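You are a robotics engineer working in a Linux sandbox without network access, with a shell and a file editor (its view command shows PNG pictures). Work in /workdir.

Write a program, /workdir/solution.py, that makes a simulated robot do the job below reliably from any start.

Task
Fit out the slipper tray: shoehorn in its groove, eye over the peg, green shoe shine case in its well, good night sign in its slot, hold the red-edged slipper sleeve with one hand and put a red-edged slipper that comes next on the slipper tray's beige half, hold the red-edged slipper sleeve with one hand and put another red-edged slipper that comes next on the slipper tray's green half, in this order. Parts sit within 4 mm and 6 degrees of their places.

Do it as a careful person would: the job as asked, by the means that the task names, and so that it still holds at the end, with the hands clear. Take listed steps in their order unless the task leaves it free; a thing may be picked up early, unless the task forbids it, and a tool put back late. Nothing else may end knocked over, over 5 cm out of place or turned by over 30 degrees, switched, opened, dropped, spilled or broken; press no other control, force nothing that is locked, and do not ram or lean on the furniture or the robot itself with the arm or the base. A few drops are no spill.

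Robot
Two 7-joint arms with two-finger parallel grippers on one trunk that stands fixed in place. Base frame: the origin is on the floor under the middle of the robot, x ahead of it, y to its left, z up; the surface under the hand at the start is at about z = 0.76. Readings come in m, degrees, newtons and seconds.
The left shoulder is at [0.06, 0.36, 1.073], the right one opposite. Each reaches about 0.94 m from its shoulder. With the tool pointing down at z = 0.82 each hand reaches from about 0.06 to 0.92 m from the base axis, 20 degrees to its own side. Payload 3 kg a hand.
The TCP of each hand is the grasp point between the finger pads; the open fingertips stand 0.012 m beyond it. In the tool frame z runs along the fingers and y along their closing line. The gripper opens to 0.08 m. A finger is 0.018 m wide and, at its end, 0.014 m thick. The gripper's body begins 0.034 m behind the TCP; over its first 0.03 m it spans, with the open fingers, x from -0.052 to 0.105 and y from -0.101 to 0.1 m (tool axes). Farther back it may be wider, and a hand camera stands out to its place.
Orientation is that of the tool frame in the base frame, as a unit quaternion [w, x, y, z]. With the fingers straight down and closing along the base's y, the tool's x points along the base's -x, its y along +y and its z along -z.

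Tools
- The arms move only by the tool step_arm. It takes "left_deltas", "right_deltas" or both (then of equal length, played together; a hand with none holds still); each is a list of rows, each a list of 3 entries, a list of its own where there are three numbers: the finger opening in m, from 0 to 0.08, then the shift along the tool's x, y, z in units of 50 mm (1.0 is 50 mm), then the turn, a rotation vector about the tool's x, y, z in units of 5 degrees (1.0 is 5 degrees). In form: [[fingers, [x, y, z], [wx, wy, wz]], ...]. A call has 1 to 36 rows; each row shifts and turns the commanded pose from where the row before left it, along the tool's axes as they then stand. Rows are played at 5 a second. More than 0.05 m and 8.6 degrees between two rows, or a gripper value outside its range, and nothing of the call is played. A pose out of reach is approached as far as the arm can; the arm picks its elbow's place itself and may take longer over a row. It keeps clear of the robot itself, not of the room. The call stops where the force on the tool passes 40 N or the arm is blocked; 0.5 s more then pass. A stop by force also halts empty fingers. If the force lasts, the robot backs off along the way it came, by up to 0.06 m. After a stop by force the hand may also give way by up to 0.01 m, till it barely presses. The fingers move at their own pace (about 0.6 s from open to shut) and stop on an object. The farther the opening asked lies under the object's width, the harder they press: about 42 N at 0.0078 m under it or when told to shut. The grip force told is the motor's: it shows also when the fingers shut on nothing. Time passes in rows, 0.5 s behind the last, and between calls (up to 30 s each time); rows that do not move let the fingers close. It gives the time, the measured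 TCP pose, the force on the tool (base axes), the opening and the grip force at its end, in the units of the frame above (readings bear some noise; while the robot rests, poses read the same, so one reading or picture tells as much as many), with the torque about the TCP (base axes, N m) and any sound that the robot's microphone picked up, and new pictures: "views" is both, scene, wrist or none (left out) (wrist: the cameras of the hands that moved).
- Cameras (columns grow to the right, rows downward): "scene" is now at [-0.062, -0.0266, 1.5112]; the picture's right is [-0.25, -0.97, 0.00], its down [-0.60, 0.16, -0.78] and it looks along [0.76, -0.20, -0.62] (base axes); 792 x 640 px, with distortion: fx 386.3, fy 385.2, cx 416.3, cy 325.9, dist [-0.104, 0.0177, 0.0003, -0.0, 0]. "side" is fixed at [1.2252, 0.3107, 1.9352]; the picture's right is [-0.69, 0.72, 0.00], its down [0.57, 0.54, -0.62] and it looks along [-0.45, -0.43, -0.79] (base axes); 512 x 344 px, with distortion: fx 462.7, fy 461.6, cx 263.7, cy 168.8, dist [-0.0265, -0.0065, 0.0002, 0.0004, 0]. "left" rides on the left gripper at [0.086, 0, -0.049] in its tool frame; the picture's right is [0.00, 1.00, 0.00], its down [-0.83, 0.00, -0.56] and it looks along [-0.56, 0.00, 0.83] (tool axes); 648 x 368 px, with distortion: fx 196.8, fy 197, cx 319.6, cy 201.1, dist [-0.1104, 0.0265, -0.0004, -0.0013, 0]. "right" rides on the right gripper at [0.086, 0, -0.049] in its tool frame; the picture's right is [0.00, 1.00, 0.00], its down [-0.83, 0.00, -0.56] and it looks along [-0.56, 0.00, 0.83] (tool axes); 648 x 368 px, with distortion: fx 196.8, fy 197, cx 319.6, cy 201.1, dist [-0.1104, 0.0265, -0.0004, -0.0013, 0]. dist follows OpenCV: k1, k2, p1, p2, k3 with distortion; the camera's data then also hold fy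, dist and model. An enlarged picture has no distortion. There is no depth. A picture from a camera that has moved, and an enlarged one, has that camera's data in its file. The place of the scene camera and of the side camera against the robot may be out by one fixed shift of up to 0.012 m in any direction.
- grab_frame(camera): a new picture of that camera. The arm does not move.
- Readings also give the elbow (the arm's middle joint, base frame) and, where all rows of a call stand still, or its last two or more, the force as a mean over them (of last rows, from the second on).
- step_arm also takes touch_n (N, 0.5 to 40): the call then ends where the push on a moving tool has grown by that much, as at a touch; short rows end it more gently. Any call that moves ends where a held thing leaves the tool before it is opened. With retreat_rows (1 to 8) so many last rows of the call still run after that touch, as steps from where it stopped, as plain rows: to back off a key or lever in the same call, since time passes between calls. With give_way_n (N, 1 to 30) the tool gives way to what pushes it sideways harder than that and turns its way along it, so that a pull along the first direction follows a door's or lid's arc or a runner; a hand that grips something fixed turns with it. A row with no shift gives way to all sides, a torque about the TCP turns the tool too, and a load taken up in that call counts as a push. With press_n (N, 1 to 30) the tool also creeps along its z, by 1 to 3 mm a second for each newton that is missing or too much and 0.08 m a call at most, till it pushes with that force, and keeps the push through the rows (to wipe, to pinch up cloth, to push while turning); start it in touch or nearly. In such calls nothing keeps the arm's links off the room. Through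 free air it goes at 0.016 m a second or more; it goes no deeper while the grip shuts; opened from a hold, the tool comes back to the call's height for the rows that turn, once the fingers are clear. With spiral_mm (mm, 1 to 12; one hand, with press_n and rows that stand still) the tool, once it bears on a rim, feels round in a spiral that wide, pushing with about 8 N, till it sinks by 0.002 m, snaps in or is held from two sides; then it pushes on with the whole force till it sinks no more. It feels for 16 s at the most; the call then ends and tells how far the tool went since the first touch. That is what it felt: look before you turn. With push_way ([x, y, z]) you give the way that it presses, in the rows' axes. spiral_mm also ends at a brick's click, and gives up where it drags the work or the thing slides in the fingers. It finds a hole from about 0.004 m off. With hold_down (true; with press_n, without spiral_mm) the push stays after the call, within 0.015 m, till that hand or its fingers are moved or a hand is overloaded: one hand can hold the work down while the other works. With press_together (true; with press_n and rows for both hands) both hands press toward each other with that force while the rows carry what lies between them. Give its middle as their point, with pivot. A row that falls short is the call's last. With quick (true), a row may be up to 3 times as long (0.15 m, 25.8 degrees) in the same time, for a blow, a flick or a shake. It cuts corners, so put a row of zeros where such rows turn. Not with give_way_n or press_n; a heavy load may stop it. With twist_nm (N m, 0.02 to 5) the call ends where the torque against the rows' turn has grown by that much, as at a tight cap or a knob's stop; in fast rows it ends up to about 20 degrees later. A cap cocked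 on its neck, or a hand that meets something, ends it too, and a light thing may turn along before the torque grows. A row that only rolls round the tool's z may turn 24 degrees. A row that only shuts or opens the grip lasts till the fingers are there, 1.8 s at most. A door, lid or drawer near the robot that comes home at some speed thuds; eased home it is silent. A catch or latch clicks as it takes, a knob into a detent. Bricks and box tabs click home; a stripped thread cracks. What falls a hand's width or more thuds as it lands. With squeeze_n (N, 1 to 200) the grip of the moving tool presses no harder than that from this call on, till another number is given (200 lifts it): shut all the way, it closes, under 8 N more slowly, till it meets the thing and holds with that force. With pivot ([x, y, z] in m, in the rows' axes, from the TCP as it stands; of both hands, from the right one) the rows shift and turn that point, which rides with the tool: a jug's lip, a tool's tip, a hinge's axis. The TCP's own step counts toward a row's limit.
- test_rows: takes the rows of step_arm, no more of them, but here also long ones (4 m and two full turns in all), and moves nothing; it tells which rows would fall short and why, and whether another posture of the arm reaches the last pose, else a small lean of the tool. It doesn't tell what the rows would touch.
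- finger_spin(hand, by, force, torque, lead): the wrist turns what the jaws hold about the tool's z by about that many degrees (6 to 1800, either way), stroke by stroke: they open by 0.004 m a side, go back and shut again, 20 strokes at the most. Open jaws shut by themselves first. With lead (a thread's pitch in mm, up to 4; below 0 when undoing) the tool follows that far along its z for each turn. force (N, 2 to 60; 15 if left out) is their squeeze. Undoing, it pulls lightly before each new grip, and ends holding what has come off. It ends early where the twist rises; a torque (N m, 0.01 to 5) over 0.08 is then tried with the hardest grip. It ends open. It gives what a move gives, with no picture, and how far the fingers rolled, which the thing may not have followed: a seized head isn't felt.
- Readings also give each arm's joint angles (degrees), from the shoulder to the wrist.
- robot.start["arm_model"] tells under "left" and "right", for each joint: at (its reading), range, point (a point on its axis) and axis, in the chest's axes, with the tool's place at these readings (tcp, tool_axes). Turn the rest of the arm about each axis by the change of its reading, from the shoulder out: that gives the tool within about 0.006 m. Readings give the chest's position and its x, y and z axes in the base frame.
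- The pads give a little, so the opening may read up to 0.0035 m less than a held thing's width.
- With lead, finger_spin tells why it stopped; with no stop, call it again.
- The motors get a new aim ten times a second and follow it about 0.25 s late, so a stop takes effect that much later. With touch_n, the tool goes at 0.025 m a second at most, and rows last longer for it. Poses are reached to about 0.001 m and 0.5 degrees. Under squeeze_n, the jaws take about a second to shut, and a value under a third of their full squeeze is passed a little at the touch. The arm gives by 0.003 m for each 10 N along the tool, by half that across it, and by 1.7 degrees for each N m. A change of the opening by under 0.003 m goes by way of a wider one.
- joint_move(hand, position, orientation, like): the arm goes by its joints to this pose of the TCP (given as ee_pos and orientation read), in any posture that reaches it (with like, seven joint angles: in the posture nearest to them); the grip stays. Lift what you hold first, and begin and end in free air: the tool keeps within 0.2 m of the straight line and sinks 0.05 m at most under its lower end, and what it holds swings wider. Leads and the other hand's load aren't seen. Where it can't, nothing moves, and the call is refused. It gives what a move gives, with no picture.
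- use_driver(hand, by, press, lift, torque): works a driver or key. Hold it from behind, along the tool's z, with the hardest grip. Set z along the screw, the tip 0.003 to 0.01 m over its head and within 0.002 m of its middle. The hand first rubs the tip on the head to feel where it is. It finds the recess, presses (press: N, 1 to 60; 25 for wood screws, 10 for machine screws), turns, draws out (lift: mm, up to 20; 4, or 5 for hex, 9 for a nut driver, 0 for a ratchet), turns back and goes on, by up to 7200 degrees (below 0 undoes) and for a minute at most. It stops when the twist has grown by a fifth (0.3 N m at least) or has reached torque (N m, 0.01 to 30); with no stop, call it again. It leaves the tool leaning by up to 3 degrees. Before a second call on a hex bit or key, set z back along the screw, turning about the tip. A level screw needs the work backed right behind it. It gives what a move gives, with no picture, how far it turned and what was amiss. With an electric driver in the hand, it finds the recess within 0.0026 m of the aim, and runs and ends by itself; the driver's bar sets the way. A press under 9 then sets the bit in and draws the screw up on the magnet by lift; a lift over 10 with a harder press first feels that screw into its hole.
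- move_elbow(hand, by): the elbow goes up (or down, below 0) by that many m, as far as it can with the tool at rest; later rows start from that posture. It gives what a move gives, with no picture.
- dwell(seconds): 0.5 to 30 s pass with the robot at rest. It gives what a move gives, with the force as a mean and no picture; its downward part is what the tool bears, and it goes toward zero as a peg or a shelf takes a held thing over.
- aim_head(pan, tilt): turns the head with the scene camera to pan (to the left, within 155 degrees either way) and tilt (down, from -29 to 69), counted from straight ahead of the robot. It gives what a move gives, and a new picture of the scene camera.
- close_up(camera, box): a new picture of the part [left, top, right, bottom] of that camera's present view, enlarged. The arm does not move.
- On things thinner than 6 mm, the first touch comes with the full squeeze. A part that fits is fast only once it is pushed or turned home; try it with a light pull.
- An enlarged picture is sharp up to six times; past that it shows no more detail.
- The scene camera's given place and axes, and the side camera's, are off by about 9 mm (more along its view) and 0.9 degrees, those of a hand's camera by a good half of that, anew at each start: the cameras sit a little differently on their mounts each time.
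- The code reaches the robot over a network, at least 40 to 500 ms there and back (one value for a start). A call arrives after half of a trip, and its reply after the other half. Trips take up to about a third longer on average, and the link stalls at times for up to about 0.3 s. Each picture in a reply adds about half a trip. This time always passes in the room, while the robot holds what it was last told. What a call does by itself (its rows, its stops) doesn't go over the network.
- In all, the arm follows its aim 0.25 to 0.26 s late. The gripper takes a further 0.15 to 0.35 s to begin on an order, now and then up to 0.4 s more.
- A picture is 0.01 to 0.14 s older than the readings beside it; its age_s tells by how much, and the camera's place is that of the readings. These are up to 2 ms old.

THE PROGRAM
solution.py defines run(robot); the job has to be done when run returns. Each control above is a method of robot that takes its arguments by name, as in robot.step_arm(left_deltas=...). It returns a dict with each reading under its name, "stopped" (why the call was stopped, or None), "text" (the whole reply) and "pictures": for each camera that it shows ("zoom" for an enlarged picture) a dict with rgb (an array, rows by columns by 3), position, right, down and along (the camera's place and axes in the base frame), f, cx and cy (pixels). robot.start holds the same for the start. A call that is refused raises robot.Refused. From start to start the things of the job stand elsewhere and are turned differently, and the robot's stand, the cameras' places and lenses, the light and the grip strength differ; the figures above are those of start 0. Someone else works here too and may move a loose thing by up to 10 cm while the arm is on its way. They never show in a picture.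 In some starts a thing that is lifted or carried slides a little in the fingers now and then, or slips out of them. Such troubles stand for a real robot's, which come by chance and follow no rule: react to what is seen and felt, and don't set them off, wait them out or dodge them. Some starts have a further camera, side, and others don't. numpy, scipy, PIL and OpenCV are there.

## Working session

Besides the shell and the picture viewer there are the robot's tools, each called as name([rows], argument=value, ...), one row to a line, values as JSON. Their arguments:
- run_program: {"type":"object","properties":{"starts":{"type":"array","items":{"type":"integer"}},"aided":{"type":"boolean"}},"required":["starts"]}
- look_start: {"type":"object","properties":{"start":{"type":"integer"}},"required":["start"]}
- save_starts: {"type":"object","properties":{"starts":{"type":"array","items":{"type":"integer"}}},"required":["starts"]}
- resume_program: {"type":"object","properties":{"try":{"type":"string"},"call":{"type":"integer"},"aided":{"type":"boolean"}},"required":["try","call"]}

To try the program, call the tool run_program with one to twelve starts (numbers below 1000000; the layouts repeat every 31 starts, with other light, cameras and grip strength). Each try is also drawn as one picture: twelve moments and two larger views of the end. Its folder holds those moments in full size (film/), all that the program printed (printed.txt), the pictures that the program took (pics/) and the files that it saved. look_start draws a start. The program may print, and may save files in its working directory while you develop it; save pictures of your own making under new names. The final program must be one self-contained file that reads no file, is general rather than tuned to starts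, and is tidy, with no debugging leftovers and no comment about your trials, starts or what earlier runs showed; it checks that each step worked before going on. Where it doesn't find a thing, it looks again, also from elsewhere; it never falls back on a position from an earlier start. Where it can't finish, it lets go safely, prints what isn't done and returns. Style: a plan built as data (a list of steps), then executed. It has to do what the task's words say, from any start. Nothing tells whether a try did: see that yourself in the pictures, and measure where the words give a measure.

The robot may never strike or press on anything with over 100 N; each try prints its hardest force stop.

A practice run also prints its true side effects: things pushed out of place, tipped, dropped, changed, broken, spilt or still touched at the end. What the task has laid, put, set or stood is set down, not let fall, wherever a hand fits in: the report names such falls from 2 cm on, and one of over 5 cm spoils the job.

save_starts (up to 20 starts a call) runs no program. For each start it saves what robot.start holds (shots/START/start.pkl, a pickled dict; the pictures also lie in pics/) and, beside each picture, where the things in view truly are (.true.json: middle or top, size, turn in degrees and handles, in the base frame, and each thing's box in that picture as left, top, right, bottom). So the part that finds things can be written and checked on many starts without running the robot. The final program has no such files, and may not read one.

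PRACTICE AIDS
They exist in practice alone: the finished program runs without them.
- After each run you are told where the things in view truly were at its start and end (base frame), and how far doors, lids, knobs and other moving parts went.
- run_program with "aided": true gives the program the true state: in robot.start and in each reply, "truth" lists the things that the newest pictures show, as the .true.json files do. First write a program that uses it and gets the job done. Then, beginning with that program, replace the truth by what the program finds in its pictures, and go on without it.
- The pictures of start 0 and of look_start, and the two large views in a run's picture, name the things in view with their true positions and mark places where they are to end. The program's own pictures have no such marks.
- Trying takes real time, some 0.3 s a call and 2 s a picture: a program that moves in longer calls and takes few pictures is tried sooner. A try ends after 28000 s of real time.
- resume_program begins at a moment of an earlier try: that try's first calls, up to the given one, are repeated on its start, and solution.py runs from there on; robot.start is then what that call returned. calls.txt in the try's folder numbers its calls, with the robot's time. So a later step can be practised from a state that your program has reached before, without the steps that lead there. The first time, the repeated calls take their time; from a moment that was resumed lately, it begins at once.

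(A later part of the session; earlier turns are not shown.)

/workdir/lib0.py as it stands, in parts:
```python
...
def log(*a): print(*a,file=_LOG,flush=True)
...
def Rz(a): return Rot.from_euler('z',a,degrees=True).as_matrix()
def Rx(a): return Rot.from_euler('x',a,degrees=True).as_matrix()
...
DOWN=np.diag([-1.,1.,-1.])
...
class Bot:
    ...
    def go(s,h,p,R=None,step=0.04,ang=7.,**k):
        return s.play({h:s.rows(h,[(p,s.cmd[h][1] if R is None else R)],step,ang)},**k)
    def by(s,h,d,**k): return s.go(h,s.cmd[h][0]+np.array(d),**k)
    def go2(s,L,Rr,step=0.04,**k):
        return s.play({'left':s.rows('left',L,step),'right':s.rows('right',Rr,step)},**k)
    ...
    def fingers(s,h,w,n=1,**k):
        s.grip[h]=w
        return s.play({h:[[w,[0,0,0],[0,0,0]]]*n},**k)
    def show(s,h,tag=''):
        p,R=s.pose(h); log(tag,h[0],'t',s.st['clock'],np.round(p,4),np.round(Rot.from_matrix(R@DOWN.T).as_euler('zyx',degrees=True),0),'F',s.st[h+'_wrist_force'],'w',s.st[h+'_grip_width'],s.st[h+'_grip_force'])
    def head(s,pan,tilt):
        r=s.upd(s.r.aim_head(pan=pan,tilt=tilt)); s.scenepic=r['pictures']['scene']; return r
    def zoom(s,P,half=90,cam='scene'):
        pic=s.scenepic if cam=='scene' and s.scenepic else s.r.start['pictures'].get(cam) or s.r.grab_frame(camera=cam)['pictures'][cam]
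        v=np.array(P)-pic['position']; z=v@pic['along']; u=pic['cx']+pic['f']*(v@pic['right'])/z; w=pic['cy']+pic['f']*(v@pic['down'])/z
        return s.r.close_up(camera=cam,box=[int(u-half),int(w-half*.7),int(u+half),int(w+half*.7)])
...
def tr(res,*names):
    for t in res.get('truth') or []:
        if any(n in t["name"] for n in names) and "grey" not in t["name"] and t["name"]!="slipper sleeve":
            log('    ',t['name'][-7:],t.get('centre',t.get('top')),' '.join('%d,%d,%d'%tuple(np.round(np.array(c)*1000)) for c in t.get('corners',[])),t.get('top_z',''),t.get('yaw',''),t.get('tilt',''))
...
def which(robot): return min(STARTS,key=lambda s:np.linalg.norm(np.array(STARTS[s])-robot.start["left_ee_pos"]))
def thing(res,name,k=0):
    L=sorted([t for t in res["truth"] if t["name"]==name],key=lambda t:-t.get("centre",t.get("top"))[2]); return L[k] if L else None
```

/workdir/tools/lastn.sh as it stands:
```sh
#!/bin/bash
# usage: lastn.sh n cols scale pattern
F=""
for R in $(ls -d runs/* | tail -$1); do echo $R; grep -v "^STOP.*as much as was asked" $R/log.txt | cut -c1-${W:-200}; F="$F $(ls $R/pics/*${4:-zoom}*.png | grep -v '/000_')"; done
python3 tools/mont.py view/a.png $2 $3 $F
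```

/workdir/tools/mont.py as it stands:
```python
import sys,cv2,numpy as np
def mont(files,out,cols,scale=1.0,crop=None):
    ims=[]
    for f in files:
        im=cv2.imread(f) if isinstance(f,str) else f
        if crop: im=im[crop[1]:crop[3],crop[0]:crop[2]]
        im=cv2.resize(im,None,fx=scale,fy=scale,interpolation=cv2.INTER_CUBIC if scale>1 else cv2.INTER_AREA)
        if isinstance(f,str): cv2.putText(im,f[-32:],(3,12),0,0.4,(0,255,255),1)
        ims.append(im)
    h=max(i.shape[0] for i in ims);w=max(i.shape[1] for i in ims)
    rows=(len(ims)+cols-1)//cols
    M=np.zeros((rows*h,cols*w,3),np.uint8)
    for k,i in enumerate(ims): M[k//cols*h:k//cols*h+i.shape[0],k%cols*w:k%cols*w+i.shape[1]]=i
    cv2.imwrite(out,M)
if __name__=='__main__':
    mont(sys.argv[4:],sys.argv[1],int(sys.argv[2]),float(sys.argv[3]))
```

View /workdir/view/a.png

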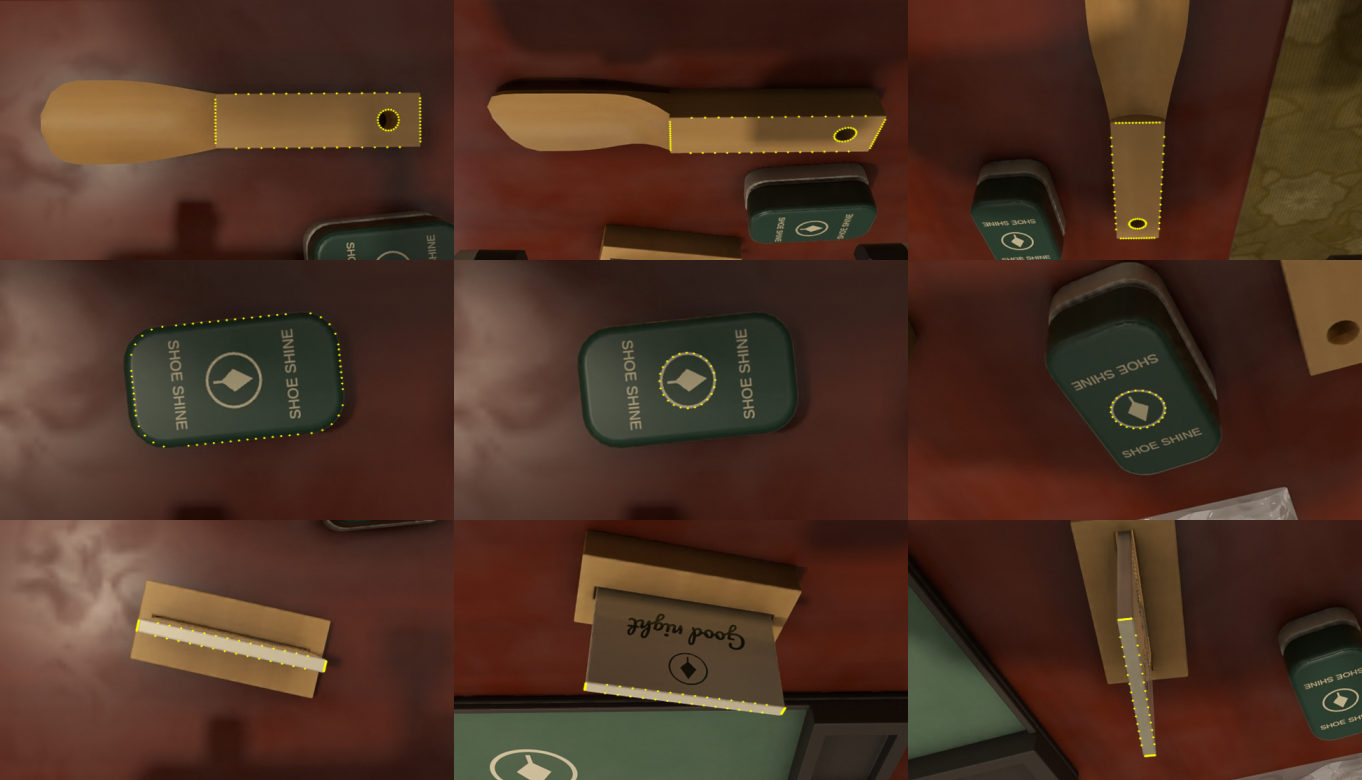

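```bash
cd /workdir
cat > exp1.py <<'EOF'
def run(robot):
    b=Bot(robot); s=which(robot)
    y0=thing(robot.start,'red-edged slipper sleeve')['centre'][1]-0.154
    lift,th,F={14:(0.08,40,2),19:(0.05,45,4),29:(0.065,30,3)}[s]; log(lift,th,F)
    R=Rz(-90)@DOWN; c=np.array([0.59,y0+0.28,0])
    b.grip['left']=0.03; b.grip['right']=0.
    RR=Rx(th)@Rz(-90)@DOWN
    log(RR.round(2).tolist())
    b.go2([(c+[0,0,0.9],R),(c+[0,0,0.805],R)],[((0.55,y0-0.15,0.98),RR)])
    b.head(10,48)
    def look(tag,**k):
        r=b.zoom((0.59,y0+0.13,0.80),70); b.show('right',tag); tr(r,'red-edged'); return r
    r=b.go('left',c+[0,0,0.768],touch_n=3); r=b.fingers('left',0.03,4,press_n=6)
    r=b.fingers('left',0.0,6,press_n=6); b.show('left')
    b.by('left',(0,0.02,lift),step=0.015); b.by('left',(0,0.05,0),step=0.015); r=look('lift')
    t=thing(r,'red-edged slipper'); cs=np.array(t['corners']); h=(cs[0]+cs[3])/2
    b.go('right',h+[0,-0.07,0.06]); b.go('right',h+[0,-0.05,0.028],step=0.02)
    r=b.go('right',h+[0,0.008,0.028],step=0.01,views='wrist'); look('in')
    r=b.by('right',(0,0,-0.025),touch_n=F); look('touch')
    for k in range(2):
        r=b.by('right',(0,-0.04,0),step=0.008); look('drag')
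    b.by('right',(0,0,0.06),views='wrist'); look('up')
EOF
cat lib0.py exp1.py > solution.py
```

```text
(no output)
```

run_program(starts=[14,19,29], aided=true)

```text
start 14: the program ran to its end; ended at 29 s after 20 calls; force stops 0; side effects: turndown sleeve is still touched; picture: runs/011_start14/film.png
truly, at the start (base frame, m): shoehorn middle [0.488, -0.075, 0.768], turned 0.0 degrees; shoe shine case middle [0.546, -0.014, 0.773], turned 5.0 degrees; good night sign middle [0.614, -0.085, 0.792], turned -103.0 degrees; red-edged slipper middle [0.59, 0.246, 0.773]; red-edged slipper sleeve middle [0.59, 0.224, 0.769]; slipper tray's beige half top [0.89, -0.174, 0.765], turned -90.0 degrees; red-edged slipper middle [0.59, 0.245, 0.764]; slipper tray's green half top [0.759, -0.174, 0.765], turned -90.0 degrees; sign holder middle [0.614, -0.085, 0.767], turned -103.0 degrees; coaster middle [0.76, 0.295, 0.763], turned -90.0 degrees; sponge middle [0.755, 0.13, 0.776]; coaster middle [0.76, 0.42, 0.763], turned -90.0 degrees; slipper sleeve middle [0.774, -0.509, 0.769]; slipper tray middle [0.834, -0.15, 0.775], turned -90.0 degrees; grey-edged slipper middle [0.776, -0.53, 0.776]; grey-edged slipper middle [0.774, -0.53, 0.764]
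truly, at the end (base frame, m): shoehorn middle [0.488, -0.075, 0.768], turned 0.0 degrees; shoe shine case middle [0.546, -0.014, 0.773], turned 5.0 degrees; good night sign middle [0.614, -0.085, 0.792], turned -103.0 degrees; red-edged slipper middle [0.59, 0.301, 0.791]; red-edged slipper sleeve middle [0.59, 0.304, 0.802]; slipper tray's beige half top [0.89, -0.174, 0.765], turned -90.0 degrees; red-edged slipper middle [0.59, 0.307, 0.782]; slipper tray's green half top [0.759, -0.174, 0.765], turned -90.0 degrees; sponge middle [0.755, 0.13, 0.776]; coaster middle [0.76, 0.42, 0.763], turned -90.0 degrees; sign holder middle [0.614, -0.085, 0.767], turned -103.0 degrees; coaster middle [0.76, 0.295, 0.763], turned -90.0 degrees; slipper tray middle [0.834, -0.15, 0.775], turned -90.0 degrees; wooden tray middle [0.99, 0.265, 0.791], turned -90.0 degrees

start 19: the program ran to its end; ended at 36 s after 20 calls; force stops 0; side effects: turndown sleeve is still touched; picture: runs/011_start19/film.png
truly, at the start (base frame, m): shoehorn middle [0.472, -0.092, 0.768], turned 4.0 degrees; shoe shine case middle [0.621, -0.246, 0.773], turned 51.0 degrees; good night sign middle [0.596, -0.052, 0.792], turned -99.0 degrees; red-edged slipper middle [0.59, 0.245, 0.764]; red-edged slipper sleeve middle [0.59, 0.224, 0.769]; slipper tray's beige half top [0.89, -0.174, 0.765], turned -90.0 degrees; red-edged slipper middle [0.59, 0.246, 0.773]; slipper tray's green half top [0.759, -0.174, 0.765], turned -90.0 degrees; sponge middle [0.755, 0.13, 0.776]; sign holder middle [0.596, -0.052, 0.767], turned -99.0 degrees; coaster middle [0.76, 0.295, 0.763], turned -90.0 degrees; slipper tray middle [0.834, -0.15, 0.775], turned -90.0 degrees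; coaster middle [0.76, 0.42, 0.763], turned -90.0 degrees
truly, at the end (base frame, m): shoehorn middle [0.472, -0.092, 0.768], turned 4.0 degrees; shoe shine case middle [0.621, -0.246, 0.773], turned 51.0 degrees; good night sign middle [0.596, -0.052, 0.792], turned -99.0 degrees; red-edged slipper middle [0.589, 0.301, 0.767]; red-edged slipper sleeve middle [0.589, 0.3, 0.782]; slipper tray's beige half top [0.89, -0.174, 0.765], turned -90.0 degrees; red-edged slipper middle [0.589, 0.301, 0.776]; slipper tray's green half top [0.759, -0.174, 0.765], turned -90.0 degrees; sign holder middle [0.596, -0.052, 0.767], turned -99.0 degrees; sponge middle [0.755, 0.13, 0.776]; coaster middle [0.76, 0.42, 0.763], turned -90.0 degrees; coaster middle [0.76, 0.295, 0.763], turned -90.0 degrees; slipper tray middle [0.834, -0.15, 0.775], turned -90.0 degrees; wooden tray middle [0.99, 0.265, 0.791], turned -90.0 degrees

start 29: the program ran to its end; ended at 31 s after 20 calls; force stops 0; side effects: turndown sleeve is still touched; picture: runs/011_start29/film.png
truly, at the start (base frame, m): shoehorn middle [0.511, -0.148, 0.768], turned -8.0 degrees; shoe shine case middle [0.607, -0.174, 0.773], turned -29.0 degrees; good night sign middle [0.598, -0.03, 0.792], turned -82.0 degrees; red-edged slipper middle [0.59, 0.246, 0.773]; red-edged slipper sleeve middle [0.59, 0.224, 0.769]; slipper tray's beige half top [0.89, -0.174, 0.765], turned -90.0 degrees; red-edged slipper middle [0.59, 0.245, 0.764]; slipper tray's green half top [0.759, -0.174, 0.765], turned -90.0 degrees; sign holder middle [0.598, -0.03, 0.767], turned -82.0 degrees; sponge middle [0.755, 0.13, 0.776]; slipper tray middle [0.834, -0.15, 0.775], turned -90.0 degrees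; coaster middle [0.76, 0.295, 0.763], turned -90.0 degrees; slipper sleeve middle [0.774, -0.509, 0.769]
truly, at the end (base frame, m): shoehorn middle [0.511, -0.148, 0.768], turned -8.0 degrees; shoe shine case middle [0.607, -0.174, 0.773], turned -29.0 degrees; good night sign middle [0.598, -0.03, 0.792], turned -82.0 degrees; red-edged slipper middle [0.589, 0.289, 0.782]; red-edged slipper sleeve middle [0.589, 0.301, 0.794]; slipper tray's beige half top [0.89, -0.174, 0.765], turned -90.0 degrees; red-edged slipper middle [0.588, 0.302, 0.774]; slipper tray's green half top [0.759, -0.174, 0.765], turned -90.0 degrees; sign holder middle [0.598, -0.03, 0.767], turned -82.0 degrees; sponge middle [0.755, 0.13, 0.776]; coaster middle [0.76, 0.42, 0.763], turned -90.0 degrees; coaster middle [0.76, 0.295, 0.763], turned -90.0 degrees; slipper tray middle [0.834, -0.15, 0.775], turned -90.0 degrees; wooden tray middle [0.99, 0.265, 0.791], turned -90.0 degrees
```

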